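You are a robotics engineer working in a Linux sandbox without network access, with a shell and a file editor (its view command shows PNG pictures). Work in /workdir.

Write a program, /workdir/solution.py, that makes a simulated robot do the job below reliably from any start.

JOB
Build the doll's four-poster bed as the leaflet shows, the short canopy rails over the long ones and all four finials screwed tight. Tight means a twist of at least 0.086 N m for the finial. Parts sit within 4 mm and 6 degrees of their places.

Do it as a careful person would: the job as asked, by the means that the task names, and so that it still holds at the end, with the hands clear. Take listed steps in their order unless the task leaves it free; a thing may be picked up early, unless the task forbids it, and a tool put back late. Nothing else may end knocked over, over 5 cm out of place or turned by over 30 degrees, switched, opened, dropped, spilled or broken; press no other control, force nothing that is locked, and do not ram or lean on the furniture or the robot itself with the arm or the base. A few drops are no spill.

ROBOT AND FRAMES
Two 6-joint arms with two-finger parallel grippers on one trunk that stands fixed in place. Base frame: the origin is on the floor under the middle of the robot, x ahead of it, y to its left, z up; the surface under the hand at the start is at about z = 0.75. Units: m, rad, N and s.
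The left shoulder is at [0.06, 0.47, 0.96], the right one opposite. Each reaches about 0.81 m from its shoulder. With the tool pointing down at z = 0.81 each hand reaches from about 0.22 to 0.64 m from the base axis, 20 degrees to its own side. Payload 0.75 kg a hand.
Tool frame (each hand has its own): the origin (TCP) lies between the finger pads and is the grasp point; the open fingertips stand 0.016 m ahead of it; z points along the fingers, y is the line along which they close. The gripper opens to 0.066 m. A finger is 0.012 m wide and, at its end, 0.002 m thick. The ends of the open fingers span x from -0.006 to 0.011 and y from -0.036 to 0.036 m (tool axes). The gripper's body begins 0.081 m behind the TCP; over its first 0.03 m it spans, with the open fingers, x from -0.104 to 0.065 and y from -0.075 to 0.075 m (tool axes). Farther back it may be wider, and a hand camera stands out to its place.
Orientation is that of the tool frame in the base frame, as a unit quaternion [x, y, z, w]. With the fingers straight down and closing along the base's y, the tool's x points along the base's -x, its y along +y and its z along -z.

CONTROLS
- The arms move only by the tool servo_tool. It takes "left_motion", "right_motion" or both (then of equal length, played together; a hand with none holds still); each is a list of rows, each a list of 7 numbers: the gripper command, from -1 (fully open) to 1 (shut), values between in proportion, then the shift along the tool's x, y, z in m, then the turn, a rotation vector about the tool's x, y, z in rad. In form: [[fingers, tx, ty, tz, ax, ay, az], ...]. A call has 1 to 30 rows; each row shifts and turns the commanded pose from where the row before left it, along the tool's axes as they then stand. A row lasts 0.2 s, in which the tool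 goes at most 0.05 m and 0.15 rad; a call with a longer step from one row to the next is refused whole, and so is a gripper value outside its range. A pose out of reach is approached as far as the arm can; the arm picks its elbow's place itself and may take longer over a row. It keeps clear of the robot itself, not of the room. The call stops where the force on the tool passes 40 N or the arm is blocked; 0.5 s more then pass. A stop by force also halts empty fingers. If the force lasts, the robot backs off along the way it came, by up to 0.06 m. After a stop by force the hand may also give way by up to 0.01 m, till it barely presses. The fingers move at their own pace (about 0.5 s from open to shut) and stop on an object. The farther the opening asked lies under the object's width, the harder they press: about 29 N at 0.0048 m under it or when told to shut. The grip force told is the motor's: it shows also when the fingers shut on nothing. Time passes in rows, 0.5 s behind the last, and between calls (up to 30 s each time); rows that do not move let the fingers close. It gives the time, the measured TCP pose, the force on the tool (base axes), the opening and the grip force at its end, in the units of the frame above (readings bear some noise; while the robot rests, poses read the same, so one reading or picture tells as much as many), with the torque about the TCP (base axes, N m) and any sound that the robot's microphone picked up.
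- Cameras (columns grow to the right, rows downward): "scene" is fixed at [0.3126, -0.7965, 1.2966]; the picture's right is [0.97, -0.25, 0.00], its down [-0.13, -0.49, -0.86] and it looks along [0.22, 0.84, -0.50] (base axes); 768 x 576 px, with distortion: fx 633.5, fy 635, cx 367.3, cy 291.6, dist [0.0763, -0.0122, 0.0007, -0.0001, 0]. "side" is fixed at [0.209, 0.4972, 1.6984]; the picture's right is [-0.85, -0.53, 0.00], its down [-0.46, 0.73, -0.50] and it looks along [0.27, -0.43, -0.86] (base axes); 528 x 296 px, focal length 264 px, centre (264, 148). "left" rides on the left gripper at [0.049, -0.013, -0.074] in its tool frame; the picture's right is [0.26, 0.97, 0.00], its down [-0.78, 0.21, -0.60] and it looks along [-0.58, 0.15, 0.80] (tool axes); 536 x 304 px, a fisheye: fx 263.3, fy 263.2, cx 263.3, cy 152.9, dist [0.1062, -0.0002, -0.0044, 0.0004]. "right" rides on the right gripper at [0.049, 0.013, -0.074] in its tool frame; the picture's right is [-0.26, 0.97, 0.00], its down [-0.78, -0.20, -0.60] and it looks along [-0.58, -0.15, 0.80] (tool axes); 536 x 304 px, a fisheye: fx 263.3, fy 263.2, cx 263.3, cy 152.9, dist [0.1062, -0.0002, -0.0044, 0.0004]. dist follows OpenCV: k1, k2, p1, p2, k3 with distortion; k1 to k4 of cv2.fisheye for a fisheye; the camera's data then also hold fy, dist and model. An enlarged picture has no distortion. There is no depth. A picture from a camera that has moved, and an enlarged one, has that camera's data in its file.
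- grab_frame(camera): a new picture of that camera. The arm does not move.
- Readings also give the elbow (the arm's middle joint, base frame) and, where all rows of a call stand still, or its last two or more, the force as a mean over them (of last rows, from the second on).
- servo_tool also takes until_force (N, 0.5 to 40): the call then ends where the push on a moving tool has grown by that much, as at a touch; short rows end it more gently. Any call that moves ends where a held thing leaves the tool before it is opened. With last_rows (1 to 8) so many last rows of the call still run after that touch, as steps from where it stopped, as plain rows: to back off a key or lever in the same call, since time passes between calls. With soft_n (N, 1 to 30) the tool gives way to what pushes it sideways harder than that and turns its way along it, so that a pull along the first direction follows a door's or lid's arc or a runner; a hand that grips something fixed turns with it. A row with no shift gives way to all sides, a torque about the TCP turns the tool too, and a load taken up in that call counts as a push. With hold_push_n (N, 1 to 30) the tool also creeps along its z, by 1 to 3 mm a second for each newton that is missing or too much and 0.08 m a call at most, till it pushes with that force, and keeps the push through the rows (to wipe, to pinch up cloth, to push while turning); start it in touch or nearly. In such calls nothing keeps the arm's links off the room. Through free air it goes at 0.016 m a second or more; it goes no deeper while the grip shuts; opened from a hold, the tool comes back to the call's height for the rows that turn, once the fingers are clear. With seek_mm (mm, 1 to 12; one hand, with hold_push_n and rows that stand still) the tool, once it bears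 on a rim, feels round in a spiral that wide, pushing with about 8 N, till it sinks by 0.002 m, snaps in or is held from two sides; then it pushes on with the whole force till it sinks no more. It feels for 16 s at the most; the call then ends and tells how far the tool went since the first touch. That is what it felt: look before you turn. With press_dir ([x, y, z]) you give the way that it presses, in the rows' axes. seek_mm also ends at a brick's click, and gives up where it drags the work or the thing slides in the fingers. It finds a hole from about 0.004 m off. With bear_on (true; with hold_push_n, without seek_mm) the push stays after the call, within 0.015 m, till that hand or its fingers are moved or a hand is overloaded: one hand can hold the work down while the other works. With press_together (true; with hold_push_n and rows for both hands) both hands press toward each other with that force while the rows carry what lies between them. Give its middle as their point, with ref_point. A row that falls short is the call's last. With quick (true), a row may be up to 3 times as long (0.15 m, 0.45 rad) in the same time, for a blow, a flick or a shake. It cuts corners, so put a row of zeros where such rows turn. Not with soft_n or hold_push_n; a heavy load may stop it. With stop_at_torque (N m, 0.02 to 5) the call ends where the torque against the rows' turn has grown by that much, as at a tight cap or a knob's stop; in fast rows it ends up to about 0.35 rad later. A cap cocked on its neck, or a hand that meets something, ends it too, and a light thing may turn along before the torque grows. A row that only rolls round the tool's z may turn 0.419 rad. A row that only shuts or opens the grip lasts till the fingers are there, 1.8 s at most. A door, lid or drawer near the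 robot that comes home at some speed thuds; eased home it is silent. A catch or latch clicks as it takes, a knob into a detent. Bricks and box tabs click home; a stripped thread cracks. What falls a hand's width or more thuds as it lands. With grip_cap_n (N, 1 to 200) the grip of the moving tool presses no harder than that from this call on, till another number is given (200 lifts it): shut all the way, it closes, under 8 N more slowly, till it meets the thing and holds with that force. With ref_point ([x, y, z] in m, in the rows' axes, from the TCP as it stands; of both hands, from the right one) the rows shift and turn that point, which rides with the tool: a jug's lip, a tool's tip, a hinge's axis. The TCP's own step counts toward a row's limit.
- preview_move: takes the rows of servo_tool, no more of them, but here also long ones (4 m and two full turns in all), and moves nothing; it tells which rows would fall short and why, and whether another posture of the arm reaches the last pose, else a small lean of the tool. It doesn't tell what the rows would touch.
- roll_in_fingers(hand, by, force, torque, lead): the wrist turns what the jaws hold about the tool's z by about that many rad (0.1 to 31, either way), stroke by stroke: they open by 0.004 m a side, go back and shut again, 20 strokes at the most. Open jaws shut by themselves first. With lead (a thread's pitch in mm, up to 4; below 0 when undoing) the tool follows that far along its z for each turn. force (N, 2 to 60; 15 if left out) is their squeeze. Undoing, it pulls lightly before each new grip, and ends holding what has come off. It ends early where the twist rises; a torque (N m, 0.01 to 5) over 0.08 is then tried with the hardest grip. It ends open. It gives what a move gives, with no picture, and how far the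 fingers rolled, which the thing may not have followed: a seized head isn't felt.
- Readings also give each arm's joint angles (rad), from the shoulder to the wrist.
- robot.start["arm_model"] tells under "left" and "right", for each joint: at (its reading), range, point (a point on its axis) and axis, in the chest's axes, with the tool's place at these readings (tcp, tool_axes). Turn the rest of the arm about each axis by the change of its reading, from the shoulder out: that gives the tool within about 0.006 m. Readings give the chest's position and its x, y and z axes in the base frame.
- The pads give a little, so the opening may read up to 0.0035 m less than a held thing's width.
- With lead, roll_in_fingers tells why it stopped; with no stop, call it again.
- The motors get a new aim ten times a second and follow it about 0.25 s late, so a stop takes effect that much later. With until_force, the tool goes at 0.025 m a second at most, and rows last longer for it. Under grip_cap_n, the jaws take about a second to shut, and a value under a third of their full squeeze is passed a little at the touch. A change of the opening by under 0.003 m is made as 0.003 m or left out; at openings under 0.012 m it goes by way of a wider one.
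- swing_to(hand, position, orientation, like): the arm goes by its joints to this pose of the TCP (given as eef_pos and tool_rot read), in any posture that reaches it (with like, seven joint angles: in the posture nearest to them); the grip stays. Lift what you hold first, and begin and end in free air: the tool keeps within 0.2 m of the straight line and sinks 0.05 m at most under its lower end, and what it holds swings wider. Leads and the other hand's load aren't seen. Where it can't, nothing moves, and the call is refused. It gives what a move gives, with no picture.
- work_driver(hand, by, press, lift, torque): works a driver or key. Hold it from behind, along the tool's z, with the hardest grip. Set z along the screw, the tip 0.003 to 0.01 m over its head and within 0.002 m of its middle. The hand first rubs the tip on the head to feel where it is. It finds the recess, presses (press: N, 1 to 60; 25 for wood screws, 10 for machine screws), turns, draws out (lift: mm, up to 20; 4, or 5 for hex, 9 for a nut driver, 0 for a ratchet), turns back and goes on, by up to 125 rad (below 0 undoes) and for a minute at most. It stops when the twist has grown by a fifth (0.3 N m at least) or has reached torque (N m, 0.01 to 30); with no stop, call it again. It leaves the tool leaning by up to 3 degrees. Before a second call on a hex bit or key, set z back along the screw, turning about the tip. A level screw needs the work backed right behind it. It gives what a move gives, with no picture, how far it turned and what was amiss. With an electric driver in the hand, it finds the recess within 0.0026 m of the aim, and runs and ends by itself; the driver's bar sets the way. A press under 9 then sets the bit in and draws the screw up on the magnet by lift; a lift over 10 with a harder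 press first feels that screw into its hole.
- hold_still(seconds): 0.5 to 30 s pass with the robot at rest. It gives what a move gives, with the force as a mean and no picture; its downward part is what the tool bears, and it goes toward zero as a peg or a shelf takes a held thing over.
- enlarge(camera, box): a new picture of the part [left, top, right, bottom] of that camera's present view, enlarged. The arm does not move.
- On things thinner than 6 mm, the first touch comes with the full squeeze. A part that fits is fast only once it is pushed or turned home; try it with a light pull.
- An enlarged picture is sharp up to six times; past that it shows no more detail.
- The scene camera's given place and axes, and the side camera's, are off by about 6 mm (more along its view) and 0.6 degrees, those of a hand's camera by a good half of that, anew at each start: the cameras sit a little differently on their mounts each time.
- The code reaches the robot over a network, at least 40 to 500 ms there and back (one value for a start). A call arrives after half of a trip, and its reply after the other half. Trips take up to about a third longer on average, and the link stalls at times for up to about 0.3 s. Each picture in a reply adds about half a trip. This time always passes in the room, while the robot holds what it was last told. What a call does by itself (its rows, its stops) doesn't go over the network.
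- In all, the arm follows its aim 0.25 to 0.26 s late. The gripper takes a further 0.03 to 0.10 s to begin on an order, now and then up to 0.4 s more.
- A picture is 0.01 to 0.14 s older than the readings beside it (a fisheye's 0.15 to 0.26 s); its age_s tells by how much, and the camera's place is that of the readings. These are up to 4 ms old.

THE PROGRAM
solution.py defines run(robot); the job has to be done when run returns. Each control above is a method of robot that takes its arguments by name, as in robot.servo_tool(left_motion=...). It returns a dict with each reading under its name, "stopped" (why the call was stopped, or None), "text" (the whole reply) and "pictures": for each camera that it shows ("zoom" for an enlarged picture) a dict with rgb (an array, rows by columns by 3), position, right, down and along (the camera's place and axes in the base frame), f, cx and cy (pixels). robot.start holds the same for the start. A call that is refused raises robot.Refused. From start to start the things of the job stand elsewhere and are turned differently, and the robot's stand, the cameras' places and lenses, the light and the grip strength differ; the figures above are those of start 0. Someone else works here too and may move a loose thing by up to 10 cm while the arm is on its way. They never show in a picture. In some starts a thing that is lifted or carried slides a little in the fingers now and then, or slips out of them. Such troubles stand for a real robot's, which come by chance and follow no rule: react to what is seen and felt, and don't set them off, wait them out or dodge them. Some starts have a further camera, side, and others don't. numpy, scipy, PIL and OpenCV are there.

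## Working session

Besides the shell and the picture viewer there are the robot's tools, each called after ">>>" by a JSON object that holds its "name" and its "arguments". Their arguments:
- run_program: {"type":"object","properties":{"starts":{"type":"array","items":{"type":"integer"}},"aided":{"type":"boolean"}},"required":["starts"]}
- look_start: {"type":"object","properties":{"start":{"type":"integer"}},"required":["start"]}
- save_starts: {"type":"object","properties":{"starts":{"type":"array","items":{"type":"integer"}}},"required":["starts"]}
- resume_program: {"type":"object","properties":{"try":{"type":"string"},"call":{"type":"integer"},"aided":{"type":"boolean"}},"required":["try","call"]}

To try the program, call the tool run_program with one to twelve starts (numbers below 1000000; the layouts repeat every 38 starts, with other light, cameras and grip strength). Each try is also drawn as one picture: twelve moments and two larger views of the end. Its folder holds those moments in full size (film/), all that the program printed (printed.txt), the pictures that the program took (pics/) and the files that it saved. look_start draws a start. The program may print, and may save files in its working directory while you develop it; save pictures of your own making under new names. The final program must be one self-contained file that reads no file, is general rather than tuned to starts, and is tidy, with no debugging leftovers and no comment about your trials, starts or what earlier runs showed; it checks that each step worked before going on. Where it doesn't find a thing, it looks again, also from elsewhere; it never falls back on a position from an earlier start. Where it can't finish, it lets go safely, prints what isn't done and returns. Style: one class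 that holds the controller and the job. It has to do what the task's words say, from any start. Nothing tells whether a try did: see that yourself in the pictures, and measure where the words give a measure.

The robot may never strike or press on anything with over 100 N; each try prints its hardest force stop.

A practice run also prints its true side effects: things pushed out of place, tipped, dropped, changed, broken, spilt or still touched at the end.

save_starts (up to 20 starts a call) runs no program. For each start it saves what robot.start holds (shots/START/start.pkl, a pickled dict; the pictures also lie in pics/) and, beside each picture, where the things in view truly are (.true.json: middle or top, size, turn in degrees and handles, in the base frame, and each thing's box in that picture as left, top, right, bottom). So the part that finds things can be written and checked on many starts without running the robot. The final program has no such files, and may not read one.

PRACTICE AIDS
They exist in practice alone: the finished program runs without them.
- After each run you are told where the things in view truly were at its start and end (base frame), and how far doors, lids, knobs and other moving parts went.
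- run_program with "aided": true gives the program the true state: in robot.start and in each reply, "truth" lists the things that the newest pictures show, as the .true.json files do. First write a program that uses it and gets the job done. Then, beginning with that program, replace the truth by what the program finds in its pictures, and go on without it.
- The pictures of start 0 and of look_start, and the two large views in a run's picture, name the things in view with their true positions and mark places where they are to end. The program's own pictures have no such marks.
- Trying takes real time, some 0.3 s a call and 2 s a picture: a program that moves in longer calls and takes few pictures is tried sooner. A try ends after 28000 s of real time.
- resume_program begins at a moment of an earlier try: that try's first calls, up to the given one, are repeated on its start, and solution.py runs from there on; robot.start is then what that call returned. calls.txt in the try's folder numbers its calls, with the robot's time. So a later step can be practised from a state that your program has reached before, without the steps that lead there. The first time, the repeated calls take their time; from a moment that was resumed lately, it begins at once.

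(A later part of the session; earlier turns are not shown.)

>>> {"name": "run_program", "arguments": {"starts": [26,27,28,29,30,31,32,33,34,35,36,37], "aided": false}}

```text
start 26: the program ran to its end; ended at 2482 s after 1238 calls; force stops 0; side effects: none; picture: runs/038_start26/film.png
truly, at the start (base frame, m): doll bed frame middle [0.534, -0.032, 0.78], turned -90.0 degrees; bed slat middle [0.327, 0.28, 0.771], turned -97.0 degrees; bed slat middle [0.385, 0.274, 0.771], turned -97.0 degrees; bed slat middle [0.442, 0.267, 0.771], turned -97.0 degrees; bed slat middle [0.5, 0.26, 0.771], turned -97.0 degrees; doll bed headboard middle [0.45, -0.31, 0.811], turned -90.0 degrees; doll bed footboard middle [0.45, -0.4, 0.793], turned -90.0 degrees; bedpost middle [0.585, -0.271, 0.853], turned -90.0 degrees; bedpost middle [0.585, -0.327, 0.853], turned -90.0 degrees; bedpost middle [0.585, -0.383, 0.853], turned -90.0 degrees; bedpost middle [0.585, -0.439, 0.853], turned -90.0 degrees; long canopy rail middle [0.304, -0.049, 0.77], turned -87.0 degrees; short canopy rail middle [0.556, 0.254, 0.77], turned -97.0 degrees; long canopy rail middle [0.356, -0.047, 0.77], turned -87.0 degrees; short canopy rail middle [0.609, 0.248, 0.77], turned -97.0 degrees; finial middle [0.402, -0.222, 0.76], turned 92.0 degrees
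truly, at the end (base frame, m): doll bed frame middle [0.536, -0.031, 0.78], turned -91.0 degrees; bed slat middle [0.537, -0.002, 0.805], turned 179.0 degrees; bed slat middle [0.537, 0.056, 0.805], turned 179.0 degrees; bed slat middle [0.535, -0.06, 0.805], turned 179.0 degrees; bed slat middle [0.535, -0.117, 0.805], turned 179.0 degrees; doll bed headboard middle [0.538, 0.104, 0.845], turned 89.0 degrees; doll bed footboard middle [0.533, -0.165, 0.827], turned -91.0 degrees; bedpost middle [0.453, -0.164, 0.887], turned -4.0 degrees; bedpost middle [0.613, -0.167, 0.887], turned -94.0 degrees; bedpost middle [0.458, 0.106, 0.887], turned -93.0 degrees; bedpost middle [0.619, 0.103, 0.887], turned -94.0 degrees; long canopy rail middle [0.456, -0.029, 0.962], turned -91.0 degrees; short canopy rail middle [0.534, -0.165, 0.97], turned 179.0 degrees; long canopy rail middle [0.615, -0.032, 0.962], turned -91.0 degrees; short canopy rail middle [0.539, 0.105, 0.97], turned -1.0 degrees; finial middle [0.613, -0.167, 0.987], turned -40.0 degrees

start 27: the program ran to its end; ended at 2322 s after 1225 calls; force stops 0; side effects: none; picture: runs/038_start27/film.png
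truly, at the start (base frame, m): doll bed frame middle [0.527, -0.083, 0.78], turned -88.0 degrees; bed slat middle [0.326, 0.231, 0.771], turned -94.0 degrees; bed slat middle [0.383, 0.226, 0.771], turned -94.0 degrees; bed slat middle [0.441, 0.222, 0.771], turned -94.0 degrees; bed slat middle [0.499, 0.218, 0.771], turned -94.0 degrees; doll bed headboard middle [0.45, -0.36, 0.811], turned -90.0 degrees; doll bed footboard middle [0.45, -0.45, 0.793], turned -90.0 degrees; bedpost middle [0.585, -0.321, 0.853], turned -90.0 degrees; bedpost middle [0.585, -0.377, 0.853], turned -90.0 degrees; bedpost middle [0.585, -0.433, 0.853], turned -90.0 degrees; bedpost middle [0.585, -0.489, 0.853], turned -90.0 degrees; long canopy rail middle [0.312, -0.114, 0.77], turned -89.0 degrees; short canopy rail middle [0.555, 0.213, 0.77], turned -94.0 degrees; long canopy rail middle [0.364, -0.113, 0.77], turned -89.0 degrees; short canopy rail middle [0.609, 0.209, 0.77], turned -94.0 degrees; finial middle [0.421, -0.275, 0.76], turned -64.0 degrees
truly, at the end (base frame, m): doll bed frame middle [0.536, -0.086, 0.78], turned -92.0 degrees; bed slat middle [0.537, -0.057, 0.805], turned -2.0 degrees; bed slat middle [0.539, 0.001, 0.805], turned 178.0 degrees; bed slat middle [0.536, -0.115, 0.805], turned 178.0 degrees; bed slat middle [0.534, -0.173, 0.805], turned 178.0 degrees; doll bed headboard middle [0.54, 0.048, 0.845], turned 88.0 degrees; doll bed footboard middle [0.532, -0.221, 0.827], turned -92.0 degrees; bedpost middle [0.612, -0.224, 0.887], turned -4.0 degrees; bedpost middle [0.452, -0.219, 0.887], turned -4.0 degrees; bedpost middle [0.46, 0.051, 0.887], turned 176.0 degrees; bedpost middle [0.62, 0.046, 0.887], turned -94.0 degrees; long canopy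 rail middle [0.616, -0.089, 0.962], turned -92.0 degrees; short canopy rail middle [0.539, 0.049, 0.97], turned -2.0 degrees; long canopy rail middle [0.457, -0.083, 0.962], turned -92.0 degrees; short canopy rail middle [0.532, -0.221, 0.97], turned 178.0 degrees; finial middle [0.62, 0.046, 0.987], turned -115.0 degrees

start 28: the program ran to its end; ended at 2656 s after 1091 calls; force stops 0; side effects: none; picture: runs/038_start28/film.png
truly, at the start (base frame, m): doll bed frame middle [0.57, -0.102, 0.78], turned 89.0 degrees; bed slat middle [0.369, 0.244, 0.771], turned -98.0 degrees; bed slat middle [0.426, 0.236, 0.771], turned -98.0 degrees; bed slat middle [0.484, 0.228, 0.771], turned -98.0 degrees; bed slat middle [0.541, 0.221, 0.771], turned -98.0 degrees; doll bed headboard middle [0.5, -0.36, 0.811], turned -90.0 degrees; doll bed footboard middle [0.5, -0.45, 0.793], turned -90.0 degrees; bedpost middle [0.635, -0.321, 0.853], turned -90.0 degrees; bedpost middle [0.635, -0.377, 0.853], turned -90.0 degrees; bedpost middle [0.635, -0.433, 0.853], turned -90.0 degrees; bedpost middle [0.635, -0.489, 0.853], turned -90.0 degrees; long canopy rail middle [0.363, -0.101, 0.77], turned -88.0 degrees; short canopy rail middle [0.597, 0.213, 0.77], turned -98.0 degrees; long canopy rail middle [0.415, -0.1, 0.77], turned -88.0 degrees; short canopy rail middle [0.65, 0.206, 0.77], turned -98.0 degrees; finial middle [0.428, -0.31, 0.768], turned 33.0 degrees
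truly, at the end (base frame, m): doll bed frame middle [0.573, -0.101, 0.78], turned 88.0 degrees; bed slat middle [0.576, -0.014, 0.805], turned -2.0 degrees; bed slat middle [0.573, -0.13, 0.805], turned -1.0 degrees; bed slat middle [0.571, -0.188, 0.805], turned 178.0 degrees; bed slat middle [0.574, -0.072, 0.805], turned 179.0 degrees; doll bed headboard middle [0.577, 0.034, 0.845], turned 88.0 degrees; doll bed footboard middle [0.57, -0.236, 0.827], turned -91.0 degrees; bedpost middle [0.649, -0.238, 0.887], turned -94.0 degrees; bedpost middle [0.489, -0.234, 0.887], turned -5.0 degrees; bedpost middle [0.497, 0.036, 0.888], turned -95.0 degrees; bedpost middle [0.657, 0.031, 0.888], turned -92.0 degrees; long canopy rail middle [0.652, -0.103, 0.962], turned 89.0 degrees; short canopy rail middle [0.576, 0.033, 0.97], turned -2.0 degrees; long canopy rail middle [0.494, -0.099, 0.962], turned -92.0 degrees; short canopy rail middle [0.569, -0.236, 0.97], turned 178.0 degrees; finial middle [0.656, 0.031, 0.993], turned -143.0 degrees
Setback while trying to fit a finial: the right arm fell short: stopped in row 5 (right hand): the held thing left the tool; the commanded pose is now the measured one
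Setback while trying to tighten a finial: no hand has room to turn the finial
Setback while trying to tighten a finial: no hand has room to turn the finial
Setback while trying to tighten a finial: no hand has room to turn the finial
Setback while trying to tighten a finial: no hand has room to turn the finial
Setback while trying to tighten a finial: no hand has room to turn the finial
Setback while trying to tighten a finial: no hand has room to turn the finial
Setback while trying to tighten a finial: no hand has room to turn the finial
Not done: tighten a finial; check the finished bed

start 29: the program ran to its end; ended at 3059 s after 1212 calls; force stops 0; side effects: none; picture: runs/038_start29/film.png
truly, at the start (base frame, m): doll bed frame middle [0.51, -0.052, 0.78], turned -84.0 degrees; bed slat middle [0.316, 0.233, 0.771], turned -85.0 degrees; bed slat middle [0.374, 0.237, 0.771], turned -85.0 degrees; bed slat middle [0.432, 0.242, 0.771], turned -85.0 degrees; bed slat middle [0.49, 0.247, 0.771], turned -85.0 degrees; doll bed headboard middle [0.449, -0.305, 0.811], turned -91.0 degrees; doll bed footboard middle [0.448, -0.395, 0.793], turned -91.0 degrees; bedpost middle [0.585, -0.267, 0.853], turned -91.0 degrees; bedpost middle [0.584, -0.323, 0.853], turned -91.0 degrees; bedpost middle [0.584, -0.379, 0.853], turned -91.0 degrees; bedpost middle [0.583, -0.435, 0.853], turned -91.0 degrees; long canopy rail middle [0.317, -0.05, 0.77], turned -90.0 degrees; short canopy rail middle [0.546, 0.251, 0.77], turned -85.0 degrees; long canopy rail middle [0.369, -0.05, 0.77], turned -90.0 degrees; short canopy rail middle [0.599, 0.256, 0.77], turned -85.0 degrees; finial middle [0.335, -0.264, 0.771], turned -91.0 degrees
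truly, at the end (base frame, m): doll bed frame middle [0.501, -0.237, 0.78], turned -83.0 degrees; bed slat middle [0.498, -0.208, 0.805], turned -173.0 degrees; bed slat middle [0.491, -0.151, 0.805], turned -173.0 degrees; bed slat middle [0.512, -0.324, 0.805], turned 7.0 degrees; bed slat middle [0.505, -0.266, 0.805], turned 7.0 degrees; doll bed headboard middle [0.484, -0.103, 0.845], turned -83.0 degrees; doll bed footboard middle [0.518, -0.371, 0.827], turned -83.0 degrees; bedpost middle [0.439, -0.381, 0.887], turned 95.0 degrees; bedpost middle [0.598, -0.362, 0.887], turned -176.0 degrees; bedpost middle [0.405, -0.113, 0.887], turned -176.0 degrees; bedpost middle [0.564, -0.093, 0.888], turned -85.0 degrees; long canopy rail middle [0.581, -0.227, 0.962], turned -83.0 degrees; short canopy rail middle [0.485, -0.104, 0.97], turned -173.0 degrees; long canopy rail middle [0.422, -0.248, 0.962], turned -83.0 degrees; short canopy rail middle [0.517, -0.372, 0.97], turned -173.0 degrees; finial middle [0.598, -0.362, 0.987], turned 142.0 degrees
Setback while trying to fit a slat: the slat has slid in the fingers
Setback while trying to fit a slat: the left arm fell short: stopped in row 22 (left hand): the held thing left the tool; the commanded pose is now the measured one

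start 30: the program ran to its end; ended at 2429 s after 1154 calls; force stops 0; side effects: none; picture: runs/038_start30/film.png
truly, at the start (base frame, m): doll bed frame middle [0.511, 0.06, 0.78], turned -88.0 degrees; bed slat middle [0.323, 0.365, 0.771], turned -92.0 degrees; bed slat middle [0.381, 0.363, 0.771], turned -92.0 degrees; bed slat middle [0.439, 0.362, 0.771], turned -92.0 degrees; bed slat middle [0.497, 0.36, 0.771], turned -92.0 degrees; doll bed headboard middle [0.45, -0.21, 0.811], turned -90.0 degrees; doll bed footboard middle [0.45, -0.3, 0.793], turned -90.0 degrees; bedpost middle [0.585, -0.171, 0.853], turned -90.0 degrees; bedpost middle [0.585, -0.227, 0.853], turned -90.0 degrees; bedpost middle [0.585, -0.283, 0.853], turned -90.0 degrees; bedpost middle [0.585, -0.339, 0.853], turned -90.0 degrees; long canopy rail middle [0.316, 0.066, 0.77], turned -87.0 degrees; short canopy rail middle [0.553, 0.359, 0.77], turned -92.0 degrees; long canopy rail middle [0.368, 0.068, 0.77], turned -87.0 degrees; short canopy rail middle [0.607, 0.357, 0.77], turned -92.0 degrees; finial middle [0.331, -0.154, 0.768], turned 50.0 degrees
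truly, at the end (base frame, m): doll bed frame middle [0.507, 0.054, 0.78], turned -90.0 degrees; bed slat middle [0.507, 0.025, 0.805], turned 180.0 degrees; bed slat middle [0.508, 0.141, 0.805], turned 0.0 degrees; bed slat middle [0.507, 0.083, 0.805], turned -1.0 degrees; bed slat middle [0.506, -0.033, 0.805], turned 0.0 degrees; doll bed headboard middle [0.508, 0.189, 0.845], turned 89.0 degrees; doll bed footboard middle [0.506, -0.081, 0.827], turned -90.0 degrees; bedpost middle [0.588, 0.188, 0.887], turned -3.0 degrees; bedpost middle [0.426, -0.08, 0.887], turned -94.0 degrees; bedpost middle [0.585, -0.082, 0.887], turned -93.0 degrees; bedpost middle [0.428, 0.189, 0.887], turned -93.0 degrees; long canopy rail middle [0.426, 0.055, 0.962], turned -90.0 degrees; short canopy rail middle [0.508, 0.188, 0.97], turned -1.0 degrees; long canopy rail middle [0.586, 0.053, 0.962], turned -90.0 degrees; short canopy rail middle [0.505, -0.081, 0.97], turned 179.0 degrees; finial middle [0.588, 0.188, 0.987], turned -162.0 degrees

start 31: the program ran to its end; ended at 2652 s after 1168 calls; force stops 0; side effects: none; picture: runs/038_start31/film.png
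truly, at the start (base frame, m): doll bed frame middle [0.533, -0.067, 0.78], turned -85.0 degrees; bed slat middle [0.321, 0.269, 0.771], turned -90.0 degrees; bed slat middle [0.379, 0.269, 0.771], turned -90.0 degrees; bed slat middle [0.437, 0.269, 0.771], turned -90.0 degrees; bed slat middle [0.495, 0.269, 0.771], turned -90.0 degrees; doll bed headboard middle [0.45, -0.31, 0.811], turned -90.0 degrees; doll bed footboard middle [0.45, -0.4, 0.793], turned -90.0 degrees; bedpost middle [0.585, -0.271, 0.853], turned -90.0 degrees; bedpost middle [0.585, -0.327, 0.853], turned -90.0 degrees; bedpost middle [0.585, -0.383, 0.853], turned -90.0 degrees; bedpost middle [0.585, -0.439, 0.853], turned -90.0 degrees; long canopy rail middle [0.318, -0.06, 0.77], turned -87.0 degrees; short canopy rail middle [0.551, 0.269, 0.77], turned -90.0 degrees; long canopy rail middle [0.37, -0.057, 0.77], turned -87.0 degrees; short canopy rail middle [0.605, 0.269, 0.77], turned -90.0 degrees; finial middle [0.335, -0.271, 0.771], turned -90.0 degrees
truly, at the end (base frame, m): doll bed frame middle [0.535, -0.068, 0.78], turned -86.0 degrees; bed slat middle [0.529, 0.018, 0.805], turned -176.0 degrees; bed slat middle [0.542, -0.155, 0.805], turned 4.0 degrees; bed slat middle [0.533, -0.039, 0.805], turned -176.0 degrees; bed slat middle [0.537, -0.097, 0.805], turned -176.0 degrees; doll bed headboard middle [0.525, 0.066, 0.845], turned 94.0 degrees; doll bed footboard middle [0.545, -0.203, 0.827], turned -86.0 degrees; bedpost middle [0.464, -0.208, 0.888], turned -86.0 degrees; bedpost middle [0.625, -0.197, 0.887], turned -179.0 degrees; bedpost middle [0.445, 0.06, 0.887], turned -179.0 degrees; bedpost middle [0.604, 0.072, 0.887], turned -88.0 degrees; long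 canopy rail middle [0.614, -0.062, 0.962], turned -86.0 degrees; short canopy rail middle [0.544, -0.203, 0.97], turned -176.0 degrees; long canopy rail middle [0.455, -0.074, 0.962], turned -86.0 degrees; short canopy rail middle [0.524, 0.066, 0.97], turned 4.0 degrees; finial middle [0.445, 0.06, 0.987], turned 20.0 degrees

start 32: the program ran to its end; ended at 2688 s after 1083 calls; force stops 0; side effects: none; picture: runs/038_start32/film.png
truly, at the start (base frame, m): doll bed frame middle [0.511, -0.02, 0.78], turned -89.0 degrees; bed slat middle [0.33, 0.263, 0.771], turned -91.0 degrees; bed slat middle [0.388, 0.261, 0.771], turned -91.0 degrees; bed slat middle [0.446, 0.26, 0.771], turned -91.0 degrees; bed slat middle [0.504, 0.259, 0.771], turned -91.0 degrees; doll bed headboard middle [0.45, -0.31, 0.811], turned -90.0 degrees; doll bed footboard middle [0.45, -0.4, 0.793], turned -90.0 degrees; bedpost middle [0.585, -0.271, 0.853], turned -90.0 degrees; bedpost middle [0.585, -0.327, 0.853], turned -90.0 degrees; bedpost middle [0.585, -0.383, 0.853], turned -90.0 degrees; bedpost middle [0.585, -0.439, 0.853], turned -90.0 degrees; long canopy rail middle [0.318, -0.057, 0.77], turned -93.0 degrees; short canopy rail middle [0.56, 0.257, 0.77], turned -91.0 degrees; long canopy rail middle [0.37, -0.06, 0.77], turned -93.0 degrees; short canopy rail middle [0.614, 0.256, 0.77], turned -91.0 degrees; finial middle [0.365, -0.255, 0.768], turned -11.0 degrees
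truly, at the end (base frame, m): doll bed frame middle [0.508, -0.022, 0.78], turned -92.0 degrees; bed slat middle [0.51, 0.007, 0.805], turned 178.0 degrees; bed slat middle [0.512, 0.065, 0.805], turned 178.0 degrees; bed slat middle [0.507, -0.05, 0.805], turned -2.0 degrees; bed slat middle [0.505, -0.108, 0.805], turned -2.0 degrees; doll bed headboard middle [0.514, 0.113, 0.845], turned 88.0 degrees; doll bed footboard middle [0.503, -0.157, 0.827], turned -92.0 degrees; bedpost middle [0.583, -0.16, 0.887], turned -5.0 degrees; bedpost middle [0.423, -0.153, 0.887], turned -5.0 degrees; bedpost middle [0.434, 0.116, 0.887], turned -95.0 degrees; bedpost middle [0.594, 0.11, 0.887], turned -5.0 degrees; long canopy rail middle [0.589, -0.025, 0.962], turned -92.0 degrees; short canopy rail middle [0.513, 0.114, 0.97], turned -2.0 degrees; long canopy rail middle [0.428, -0.018, 0.962], turned -92.0 degrees; short canopy rail middle [0.503, -0.156, 0.97], turned 177.0 degrees; finial middle [0.434, 0.116, 0.987], turned -146.0 degrees

start 33: the program ran to its end; ended at 2505 s after 1252 calls; force stops 0; side effects: none; picture: runs/038_start33/film.png
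truly, at the start (base frame, m): doll bed frame middle [0.531, -0.042, 0.78], turned -92.0 degrees; bed slat middle [0.325, 0.238, 0.771], turned -89.0 degrees; bed slat middle [0.383, 0.239, 0.771], turned -89.0 degrees; bed slat middle [0.441, 0.24, 0.771], turned -89.0 degrees; bed slat middle [0.499, 0.241, 0.771], turned -89.0 degrees; doll bed headboard middle [0.45, -0.31, 0.811], turned -90.0 degrees; doll bed footboard middle [0.45, -0.4, 0.793], turned -90.0 degrees; bedpost middle [0.585, -0.271, 0.853], turned -90.0 degrees; bedpost middle [0.585, -0.327, 0.853], turned -90.0 degrees; bedpost middle [0.585, -0.383, 0.853], turned -90.0 degrees; bedpost middle [0.585, -0.439, 0.853], turned -90.0 degrees; long canopy rail middle [0.307, -0.056, 0.77], turned -92.0 degrees; short canopy rail middle [0.555, 0.242, 0.77], turned -89.0 degrees; long canopy rail middle [0.359, -0.058, 0.77], turned -92.0 degrees; short canopy rail middle [0.609, 0.242, 0.77], turned -89.0 degrees; finial middle [0.422, -0.23, 0.76], turned 39.0 degrees
truly, at the end (base frame, m): doll bed frame middle [0.534, -0.042, 0.78], turned -93.0 degrees; bed slat middle [0.539, 0.045, 0.805], turned 177.0 degrees; bed slat middle [0.536, -0.012, 0.805], turned 177.0 degrees; bed slat middle [0.529, -0.128, 0.805], turned -3.0 degrees; bed slat middle [0.532, -0.07, 0.805], turned -3.0 degrees; doll bed headboard middle [0.542, 0.093, 0.846], turned 87.0 degrees; doll bed footboard middle [0.526, -0.176, 0.827], turned -93.0 degrees; bedpost middle [0.606, -0.181, 0.888], turned -6.0 degrees; bedpost middle [0.621, 0.088, 0.887], turned 175.0 degrees; bedpost middle [0.446, -0.171, 0.888], turned -95.0 degrees; bedpost middle [0.462, 0.098, 0.887], turned -96.0 degrees; long canopy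 rail middle [0.454, -0.036, 0.962], turned 86.0 degrees; short canopy rail middle [0.526, -0.176, 0.97], turned 176.0 degrees; long canopy rail middle [0.614, -0.046, 0.962], turned -93.0 degrees; short canopy rail middle [0.541, 0.094, 0.97], turned -3.0 degrees; finial middle [0.446, -0.171, 0.987], turned -172.0 degrees
Setback while trying to fit a finial: no grip brings the finial to its place

start 34: the program ran to its end; ended at 2782 s after 1270 calls; force stops 0; side effects: none; picture: runs/038_start34/film.png
truly, at the start (base frame, m): doll bed frame middle [0.511, -0.029, 0.78], turned -84.0 degrees; bed slat middle [0.325, 0.264, 0.771], turned -89.0 degrees; bed slat middle [0.383, 0.265, 0.771], turned -89.0 degrees; bed slat middle [0.441, 0.266, 0.771], turned -89.0 degrees; bed slat middle [0.499, 0.267, 0.771], turned -89.0 degrees; doll bed headboard middle [0.45, -0.31, 0.811], turned -90.0 degrees; doll bed footboard middle [0.45, -0.4, 0.793], turned -90.0 degrees; bedpost middle [0.585, -0.271, 0.853], turned -90.0 degrees; bedpost middle [0.585, -0.327, 0.853], turned -90.0 degrees; bedpost middle [0.585, -0.383, 0.853], turned -90.0 degrees; bedpost middle [0.585, -0.439, 0.853], turned -90.0 degrees; long canopy rail middle [0.3, -0.04, 0.77], turned -91.0 degrees; short canopy rail middle [0.555, 0.268, 0.77], turned -89.0 degrees; long canopy rail middle [0.352, -0.04, 0.77], turned -91.0 degrees; short canopy rail middle [0.609, 0.268, 0.77], turned -89.0 degrees; finial middle [0.365, -0.283, 0.768], turned 22.0 degrees
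truly, at the end (base frame, m): doll bed frame middle [0.52, -0.031, 0.78], turned -86.0 degrees; bed slat middle [0.522, -0.06, 0.805], turned 4.0 degrees; bed slat middle [0.517, -0.002, 0.805], turned 4.0 degrees; bed slat middle [0.514, 0.055, 0.805], turned -176.0 degrees; bed slat middle [0.525, -0.118, 0.805], turned 4.0 degrees; doll bed headboard middle [0.511, 0.103, 0.845], turned 94.0 degrees; doll bed footboard middle [0.528, -0.166, 0.827], turned -86.0 degrees; bedpost middle [0.431, 0.098, 0.887], turned 1.0 degrees; bedpost middle [0.591, 0.108, 0.888], turned 0.0 degrees; bedpost middle [0.448, -0.171, 0.887], turned 2.0 degrees; bedpost middle [0.608, -0.161, 0.887], turned -89.0 degrees; long canopy rail middle [0.439, -0.036, 0.962], turned -86.0 degrees; short canopy rail middle [0.529, -0.166, 0.97], turned -177.0 degrees; long canopy rail middle [0.599, -0.026, 0.962], turned -86.0 degrees; short canopy rail middle [0.51, 0.104, 0.97], turned 4.0 degrees; finial middle [0.591, 0.108, 0.987], turned -150.0 degrees
Setback while trying to fit a slat: the left arm fell short: stopped in row 6 (left hand): the held thing left the tool; the commanded pose is now the measured one
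Setback while trying to fit a short rail: the left arm fell short: stopped in row 6 (left hand): the held thing left the tool; the commanded pose is now the measured one

start 35: the program ran to its end; ended at 2308 s after 1215 calls; force stops 0; side effects: none; picture: runs/038_start35/film.png
truly, at the start (base frame, m): doll bed frame middle [0.497, -0.048, 0.78], turned -89.0 degrees; bed slat middle [0.323, 0.279, 0.771], turned -93.0 degrees; bed slat middle [0.381, 0.276, 0.771], turned -93.0 degrees; bed slat middle [0.439, 0.272, 0.771], turned -93.0 degrees; bed slat middle [0.496, 0.269, 0.771], turned -93.0 degrees; doll bed headboard middle [0.445, -0.313, 0.811], turned -88.0 degrees; doll bed footboard middle [0.448, -0.403, 0.793], turned -88.0 degrees; bedpost middle [0.579, -0.27, 0.853], turned -88.0 degrees; bedpost middle [0.581, -0.326, 0.853], turned -88.0 degrees; bedpost middle [0.582, -0.382, 0.853], turned -88.0 degrees; bedpost middle [0.584, -0.438, 0.853], turned -88.0 degrees; long canopy rail middle [0.302, -0.036, 0.77], turned -90.0 degrees; short canopy rail middle [0.552, 0.266, 0.77], turned -93.0 degrees; long canopy rail middle [0.354, -0.037, 0.77], turned -90.0 degrees; short canopy rail middle [0.606, 0.263, 0.77], turned -93.0 degrees; finial middle [0.356, -0.257, 0.768], turned 43.0 degrees
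truly, at the end (base frame, m): doll bed frame middle [0.501, -0.051, 0.78], turned -90.0 degrees; bed slat middle [0.501, -0.023, 0.805], turned 180.0 degrees; bed slat middle [0.501, -0.08, 0.805], turned 180.0 degrees; bed slat middle [0.501, 0.035, 0.805], turned 0.0 degrees; bed slat middle [0.5, -0.138, 0.805], turned 180.0 degrees; doll bed headboard middle [0.501, 0.083, 0.845], turned 90.0 degrees; doll bed footboard middle [0.5, -0.186, 0.827], turned -90.0 degrees; bedpost middle [0.422, 0.084, 0.887], turned -3.0 degrees; bedpost middle [0.42, -0.186, 0.887], turned -3.0 degrees; bedpost middle [0.58, -0.187, 0.887], turned -93.0 degrees; bedpost middle [0.581, 0.083, 0.887], turned -93.0 degrees; long canopy rail middle [0.58, -0.053, 0.962], turned -90.0 degrees; short canopy rail middle [0.501, 0.084, 0.97], turned -1.0 degrees; long canopy rail middle [0.421, -0.05, 0.962], turned -90.0 degrees; short canopy rail middle [0.5, -0.186, 0.97], turned 179.0 degrees; finial middle [0.58, -0.187, 0.987], turned -93.0 degrees
Setback while trying to fit a short rail: the left arm fell short: stopped in row 6 (left hand): the held thing left the tool; the commanded pose is now the measured one

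start 36: the program ran to its end; ended at 2583 s after 1226 calls; force stops 0; side effects: none; picture: runs/038_start36/film.png
truly, at the start (base frame, m): doll bed frame middle [0.525, 0.03, 0.78], turned -93.0 degrees; bed slat middle [0.324, 0.362, 0.771], turned -91.0 degrees; bed slat middle [0.382, 0.361, 0.771], turned -91.0 degrees; bed slat middle [0.44, 0.359, 0.771], turned -91.0 degrees; bed slat middle [0.498, 0.358, 0.771], turned -91.0 degrees; doll bed headboard middle [0.45, -0.21, 0.811], turned -90.0 degrees; doll bed footboard middle [0.45, -0.3, 0.793], turned -90.0 degrees; bedpost middle [0.585, -0.171, 0.853], turned -90.0 degrees; bedpost middle [0.585, -0.227, 0.853], turned -90.0 degrees; bedpost middle [0.585, -0.283, 0.853], turned -90.0 degrees; bedpost middle [0.585, -0.339, 0.853], turned -90.0 degrees; long canopy rail middle [0.321, 0.061, 0.77], turned -84.0 degrees; short canopy rail middle [0.554, 0.356, 0.77], turned -91.0 degrees; long canopy rail middle [0.372, 0.067, 0.77], turned -84.0 degrees; short canopy rail middle [0.608, 0.355, 0.77], turned -91.0 degrees; finial middle [0.287, -0.156, 0.76], turned -173.0 degrees
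truly, at the end (base frame, m): doll bed frame middle [0.531, 0.034, 0.78], turned -94.0 degrees; bed slat middle [0.526, -0.053, 0.805], turned -4.0 degrees; bed slat middle [0.536, 0.12, 0.805], turned -4.0 degrees; bed slat middle [0.529, 0.004, 0.805], turned -4.0 degrees; bed slat middle [0.533, 0.062, 0.805], turned 177.0 degrees; doll bed headboard middle [0.539, 0.168, 0.845], turned 87.0 degrees; doll bed footboard middle [0.523, -0.101, 0.827], turned -94.0 degrees; bedpost middle [0.602, -0.106, 0.887], turned -96.0 degrees; bedpost middle [0.443, -0.096, 0.887], turned -96.0 degrees; bedpost middle [0.459, 0.173, 0.887], turned -96.0 degrees; bedpost middle [0.619, 0.163, 0.887], turned -97.0 degrees; long canopy rail middle [0.61, 0.029, 0.962], turned -94.0 degrees; short canopy rail middle [0.523, -0.101, 0.97], turned 176.0 degrees; long canopy rail middle [0.451, 0.039, 0.962], turned -94.0 degrees; short canopy rail middle [0.539, 0.169, 0.97], turned -4.0 degrees; finial middle [0.443, -0.096, 0.987], turned 30.0 degrees

start 37: the program ran to its end; ended at 2350 s after 1182 calls; force stops 0; side effects: none; picture: runs/038_start37/film.png
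truly, at the start (base frame, m): doll bed frame middle [0.533, 0.053, 0.78], turned -91.0 degrees; bed slat middle [0.321, 0.344, 0.771], turned -92.0 degrees; bed slat middle [0.379, 0.342, 0.771], turned -92.0 degrees; bed slat middle [0.437, 0.34, 0.771], turned -92.0 degrees; bed slat middle [0.495, 0.338, 0.771], turned -92.0 degrees; doll bed headboard middle [0.45, -0.21, 0.811], turned -90.0 degrees; doll bed footboard middle [0.45, -0.3, 0.793], turned -90.0 degrees; bedpost middle [0.585, -0.171, 0.853], turned -90.0 degrees; bedpost middle [0.585, -0.227, 0.853], turned -90.0 degrees; bedpost middle [0.585, -0.283, 0.853], turned -90.0 degrees; bedpost middle [0.585, -0.339, 0.853], turned -90.0 degrees; long canopy rail middle [0.314, 0.041, 0.77], turned -84.0 degrees; short canopy rail middle [0.551, 0.336, 0.77], turned -92.0 degrees; long canopy rail middle [0.365, 0.047, 0.77], turned -84.0 degrees; short canopy rail middle [0.605, 0.334, 0.77], turned -92.0 degrees; finial middle [0.409, -0.15, 0.768], turned -67.0 degrees
truly, at the end (base frame, m): doll bed frame middle [0.541, 0.056, 0.78], turned -92.0 degrees; bed slat middle [0.543, 0.085, 0.805], turned 178.0 degrees; bed slat middle [0.544, 0.143, 0.805], turned -2.0 degrees; bed slat middle [0.541, 0.027, 0.805], turned -2.0 degrees; bed slat middle [0.539, -0.031, 0.805], turned -2.0 degrees; doll bed headboard middle [0.546, 0.191, 0.845], turned 88.0 degrees; doll bed footboard middle [0.537, -0.079, 0.827], turned -92.0 degrees; bedpost middle [0.616, -0.082, 0.887], turned -3.0 degrees; bedpost middle [0.456, -0.076, 0.887], turned -6.0 degrees; bedpost middle [0.466, 0.194, 0.887], turned -95.0 degrees; bedpost middle [0.626, 0.188, 0.887], turned -5.0 degrees; long canopy rail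 middle [0.461, 0.059, 0.962], turned -92.0 degrees; short canopy rail middle [0.536, -0.078, 0.97], turned 178.0 degrees; long canopy rail middle [0.621, 0.054, 0.962], turned -92.0 degrees; short canopy rail middle [0.547, 0.191, 0.97], turned -2.0 degrees; finial middle [0.616, -0.082, 0.987], turned -111.0 degrees
```

View /workdir/runs/038_start29/film.png

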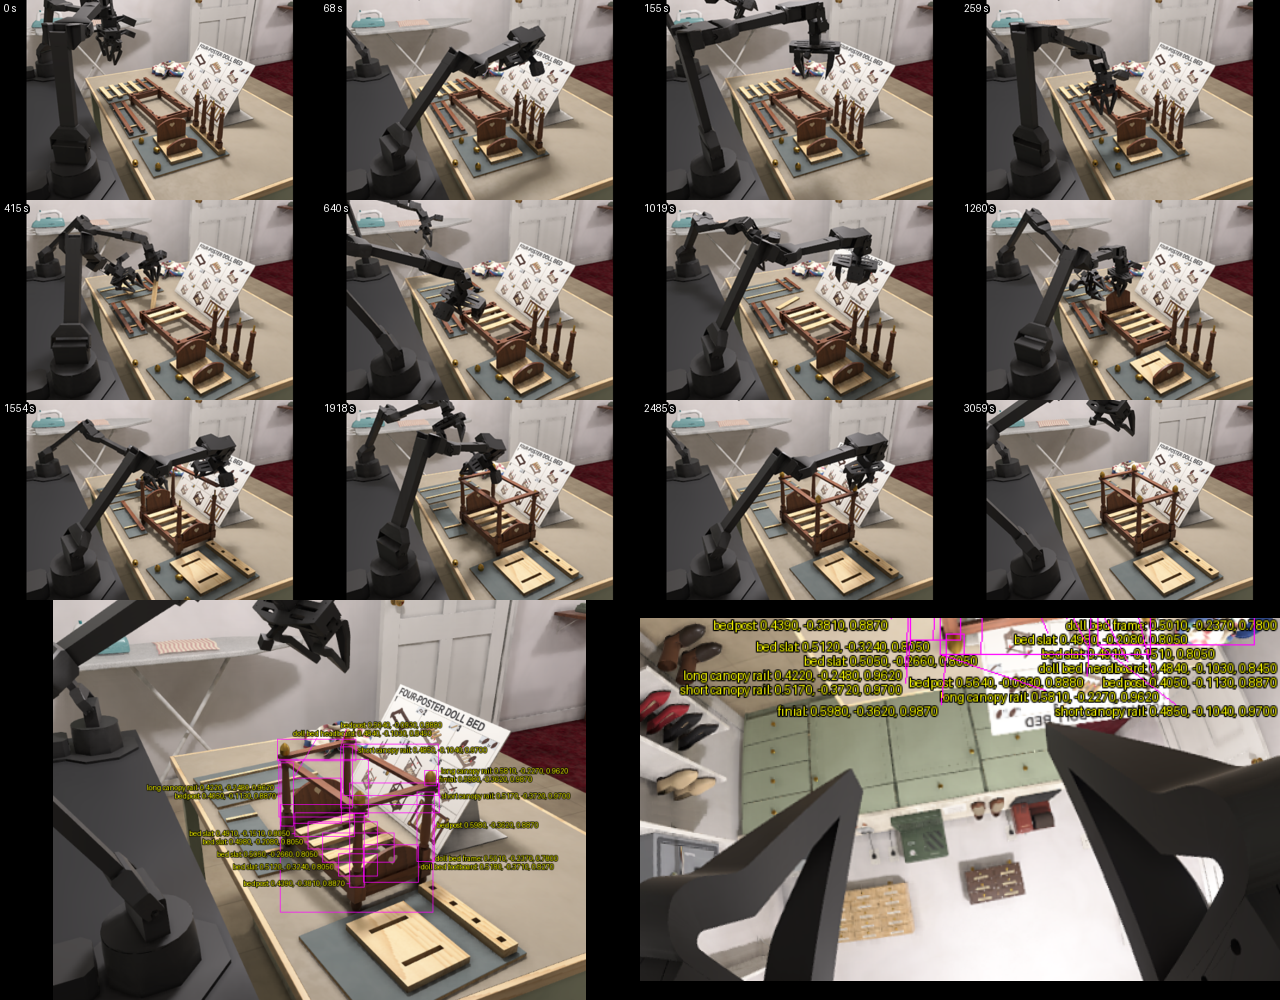

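View /workdir/runs/038_start28/film.png

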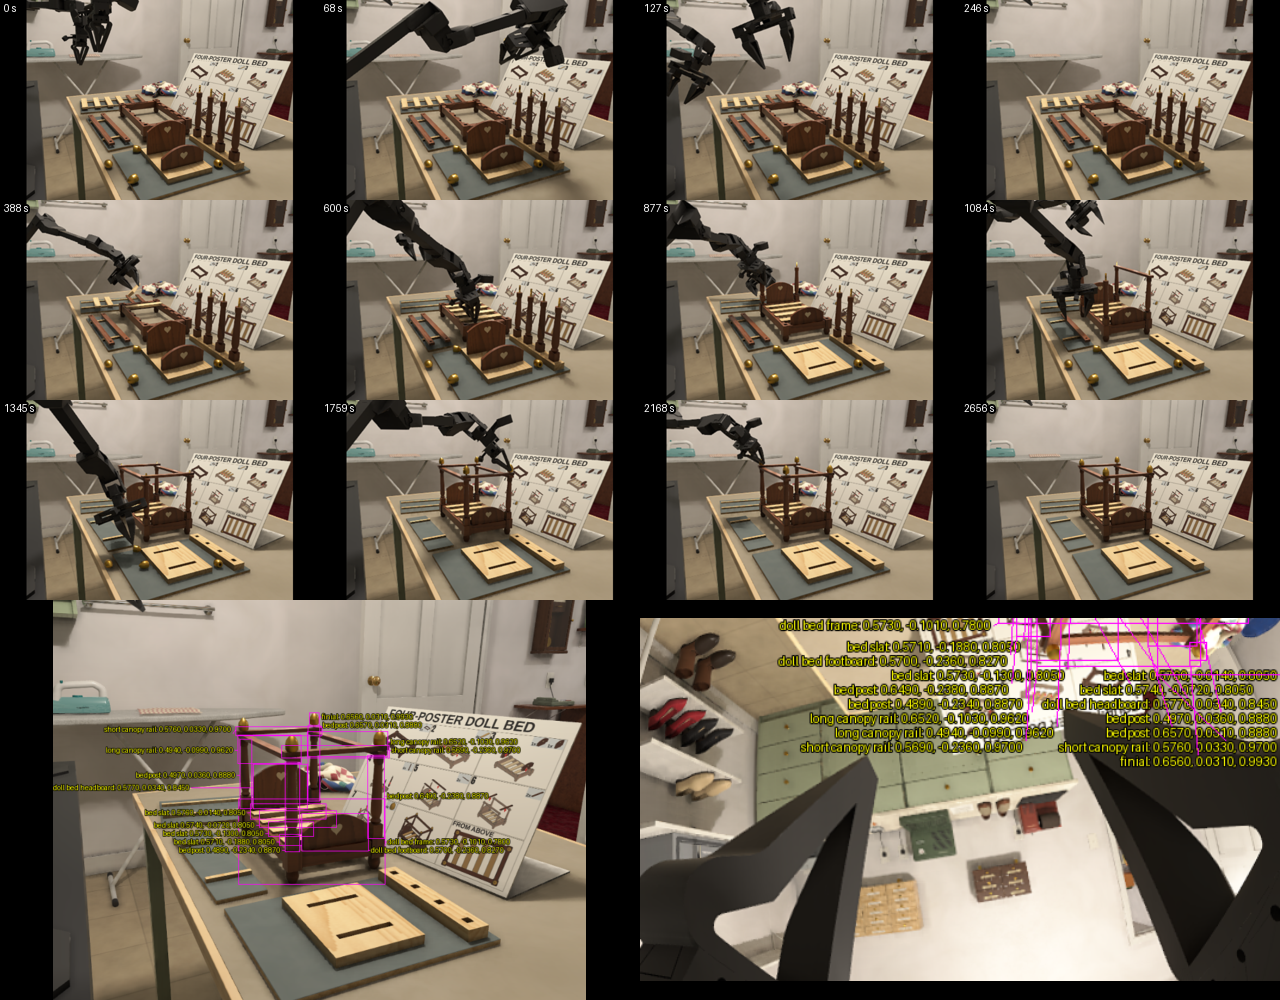

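```bash
cd /workdir; du -sh runs; for s in 26 27 30 31 32 36 37; do rm -rf runs/038_start$s/pics; done; ls runs/038_start29; head -5 runs/038_start29/calls.txt; ls runs/038_start29/pics | wc -l; cat tools/pm.py; cat src/77*.py
```

```text
2.7G	runs
calls.txt
film
film.png
pics
printed.txt
solution.py
1 3.8 s servo_tool
2 7.1 s servo_tool
3 10.2 s servo_tool
4 10.6 s enlarge
5 17.9 s servo_tool
994
# pm.py run.start t0 t1 cols width : montage of the program's pictures between two robot times
import sys,glob,re,os,cv2
sys.path.insert(0,'/workdir/tools'); from mont import mont
r,s=sys.argv[1].split('.'); d='/workdir/runs/%03d_start%s'%(int(r),s)
fs=sorted(glob.glob(d+'/pics/*zoom.png'),key=lambda f:int(re.findall(r'(\d+)_zoom',f)[0]))
calls=[l.split() for l in open(d+'/calls.txt') if 'enlarge' in l]; ims=[]
for f,c in zip(fs,calls):
    if float(sys.argv[2])<=float(c[1])<=float(sys.argv[3]):
        im=cv2.imread(f); cv2.putText(im,'#%s %ss'%(c[0],c[1]),(5,28),0,1,(0,255,255),2); ims.append(im)
print(len(ims)); mont(ims[::int(sys.argv[6]) if len(sys.argv)>6 else 1],'/workdir/tmp/a.png',int(sys.argv[4]),int(sys.argv[5]))

    # ------------------------------------------------------------ screwing finials

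    def widest_stroke(self, finial):
        """The arm that can best turn a finial, and the poses of its tool, from the finial, through one stroke."""
        chosen, width, strokes = FINIAL.grips[:, 1, 1] > 0.99, FINIAL.widths[0], []
        grips, counts = spins(NOTCHES)[:, None] @ FINIAL.grips[chosen], np.arange(NOTCHES)
        tools = self.where(self.frame) @ shift(*finial.place[:2, 3], CANOPY) @ grips
        for arm in self.arms:
            q = self.reach(arm, np.array([tools, shift(0, 0, 0.008) @ tools]))
            strain = (self.awkwardness(q) + 30 * np.maximum(0, 0.6 - q[..., 2])).max(0)
            free = np.isfinite(strain) & (q[0, ..., 4] > 0.35)
            free[free] = self.room(self.balls(arm, q[0][free], width + PLAY), [finial]) > 0
            costs = np.maximum.accumulate([np.roll(np.where(free, strain, np.inf), k, 0) for k in counts])
            costs += FINIAL.costs[chosen] + 100 / (counts[:, None, None] + 1)
            costs[:4] = costs[:, self.grip_costs(arm, finial, tools, width, 0) >= CRAMPED] = np.inf
            count, first, k = np.unravel_index(costs.argmin(), costs.shape)
            strokes.append((costs.min(), arm, grips[first - counts[:count + 1], k]))
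        cost, arm, stroke = min(strokes, key=lambda entry: entry[0])
        if np.isinf(cost):
            raise RuntimeError('no hand has room to turn the finial')
        return arm, stroke

    def stroke(self, arm, finial, grips, squeeze, limits=(np.inf,)):
        """Turns a finial in one stage for each limit, till the twist passes it, and comes back open; gives the twists.

        Without a squeeze the fingers stay open, so that the twists are only the joints' friction.
        """
        tools = self.where(self.frame) @ shift(*finial.place[:3, 3]) @ grips
        path, twists = self.reach(arm, tools), []
        if (np.clip(path, *FULL_RANGE) != path).any():
            raise RuntimeError('the finial has moved out of reach')
        self.settle(arm, tools[0], 1.2 * MM)
        for stage, limit in zip(np.array_split(np.arange(len(path)), len(limits)), limits):
            reply = self.drive(arm, path[stage], 0 if squeeze else None, free=False, wait=not twists, rest=0,
                               grip_cap_n=squeeze or UNCAPPED)
            twists.append(reply[f'{arm.name}_ft_torque'][2])
            if twists[-1] > limit or arm.opening < FINIAL.widths[0] - 3 * MM:
                break
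        self.drive(arm, path[np.r_[stage[-1]:0:-2, 0]], FINIAL.widths[0] + PLAY, wait=1, grip_cap_n=UNCAPPED)
        if squeeze:
            x, y, z = finial.place[:3, 3] - EZ * PITCH * stage[-1] / NOTCHES
            self.reset(finial, self.frame, shift(x, y, max(z, CANOPY)), (1, 1, 0.3, 5, 5, 0))
            self.loosen(self.frame, np.multiply((0.05, 0.05, 0, 0, 0, 0.3), squeeze))
            self.verify([arm], finial)
        return np.array(twists)

    def tighten(self, finial):
        """Runs a finial down in a light grip, then turns it in a firm one till it has borne the twist twice running."""
        self.finials.sort(key=lambda each: each is finial)  # after a setback the others get their turn first
        arm, grips = self.widest_stroke(finial)
        self.rest([self.other(arm)])
        start = self.where(self.frame) @ shift(*finial.place[:3, 3]) @ grips[0]
        self.travel(arm, self.reach(arm, start @ BACK), FINIAL.widths[0] + PLAY)
        self.verify([arm], finial)
        for _ in range(400 // len(grips)):
            left = int(NOTCHES * (finial.place[2, 3] - CANOPY) / PITCH)
            self.stroke(arm, finial, grips[:max(left, 0) + 10], LIGHT)
            if left + 10 < len(grips):
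                break
        short, borne = grips[:9], 0
        friction = np.max([self.stroke(arm, finial, short, None, [np.inf] * (len(short) // 2)) for _ in range(2)], 0)
        for _ in range(10):
            twists = self.stroke(arm, finial, short, FIRM, friction + 2 * TIGHT)
            borne = borne + 1 if (twists - friction[:len(twists)]).max() > 1.2 * TIGHT else 0
            if borne == 2:
                self.tight.append(finial)
                return self.glide(arm, self.where(arm.tool) @ BACK)
        raise RuntimeError('the finial does not come tight')
```

```bash
cd /workdir && python3 tools/pm.py 38.29 240 420 6 300 && awk '$2>240 && $2<420' runs/038_start29/calls.txt | awk '{printf "%s:%s:%s ", $1,$2,substr($4,1,1)}'; ls runs/038_start29/film
```

```text
57
71:242.4:s 72:242.8:e 73:246.3:s 74:246.6:e 75:250.2:s 76:250.5:e 77:254.5:s 78:254.9:e 79:258.7:s 80:259.1:e 81:263.9:s 82:264.3:e 83:268.6:s 84:269.0:e 85:273.5:s 86:273.8:e 87:280.3:s 88:280.6:e 89:282.2:s 90:284.1:s 91:285.4:s 92:286.9:s 93:288.9:s 94:289.3:e 95:296.8:s 96:297.2:e 97:297.8:e 98:303.2:s 99:303.6:e 100:304.1:e 101:304.7:e 102:305.3:e 103:307.8:s 104:309.5:s 105:309.9:e 106:310.4:e 107:311.0:e 108:311.6:e 109:313.9:s 110:314.3:e 111:314.8:e 112:315.4:e 113:316.0:e 114:317.7:s 115:319.2:s 116:321.1:s 117:321.5:e 118:322.1:e 119:322.6:e 120:323.2:e 121:329.0:s 122:329.4:e 123:330.9:s 124:332.8:s 125:334.3:s 126:336.4:s 127:336.8:e 128:343.0:s 129:343.3:e 130:343.9:e 131:344.5:e 132:345.1:e 133:347.6:s 134:349.9:s 135:350.2:e 136:350.8:e 137:351.4:e 138:351.9:e 139:354.4:s 140:355.7:s 141:357.8:s 142:358.2:e 143:358.7:e 144:359.3:e 145:359.9:e 146:362.2:s 147:363.7:s 148:366.0:s 149:366.3:e 150:366.9:e 151:367.5:e 152:368.1:e 153:370.4:s 154:370.8:e 155:371.4:e 156:371.9:e 157:372.5:e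 158:374.4:s 159:375.9:s 160:377.7:s 161:378.1:e 162:378.7:e 163:379.3:e 164:379.9:e 165:388.4:s 166:393.1:s 167:393.5:e 168:395.1:s 169:397.0:s 170:398.2:s 171:399.7:s 172:401.8:s 173:402.2:e 174:407.9:s 175:414.7:s 176:415.0:e 177:416.7:s 00_0s.png
01_68s.png
02_155s.png
03_259s.png
04_415s.png
05_640s.png
06_1019s.png
07_1260s.png
08_1554s.png
09_1918s.png
10_2485s.png
11_3059s.png
```

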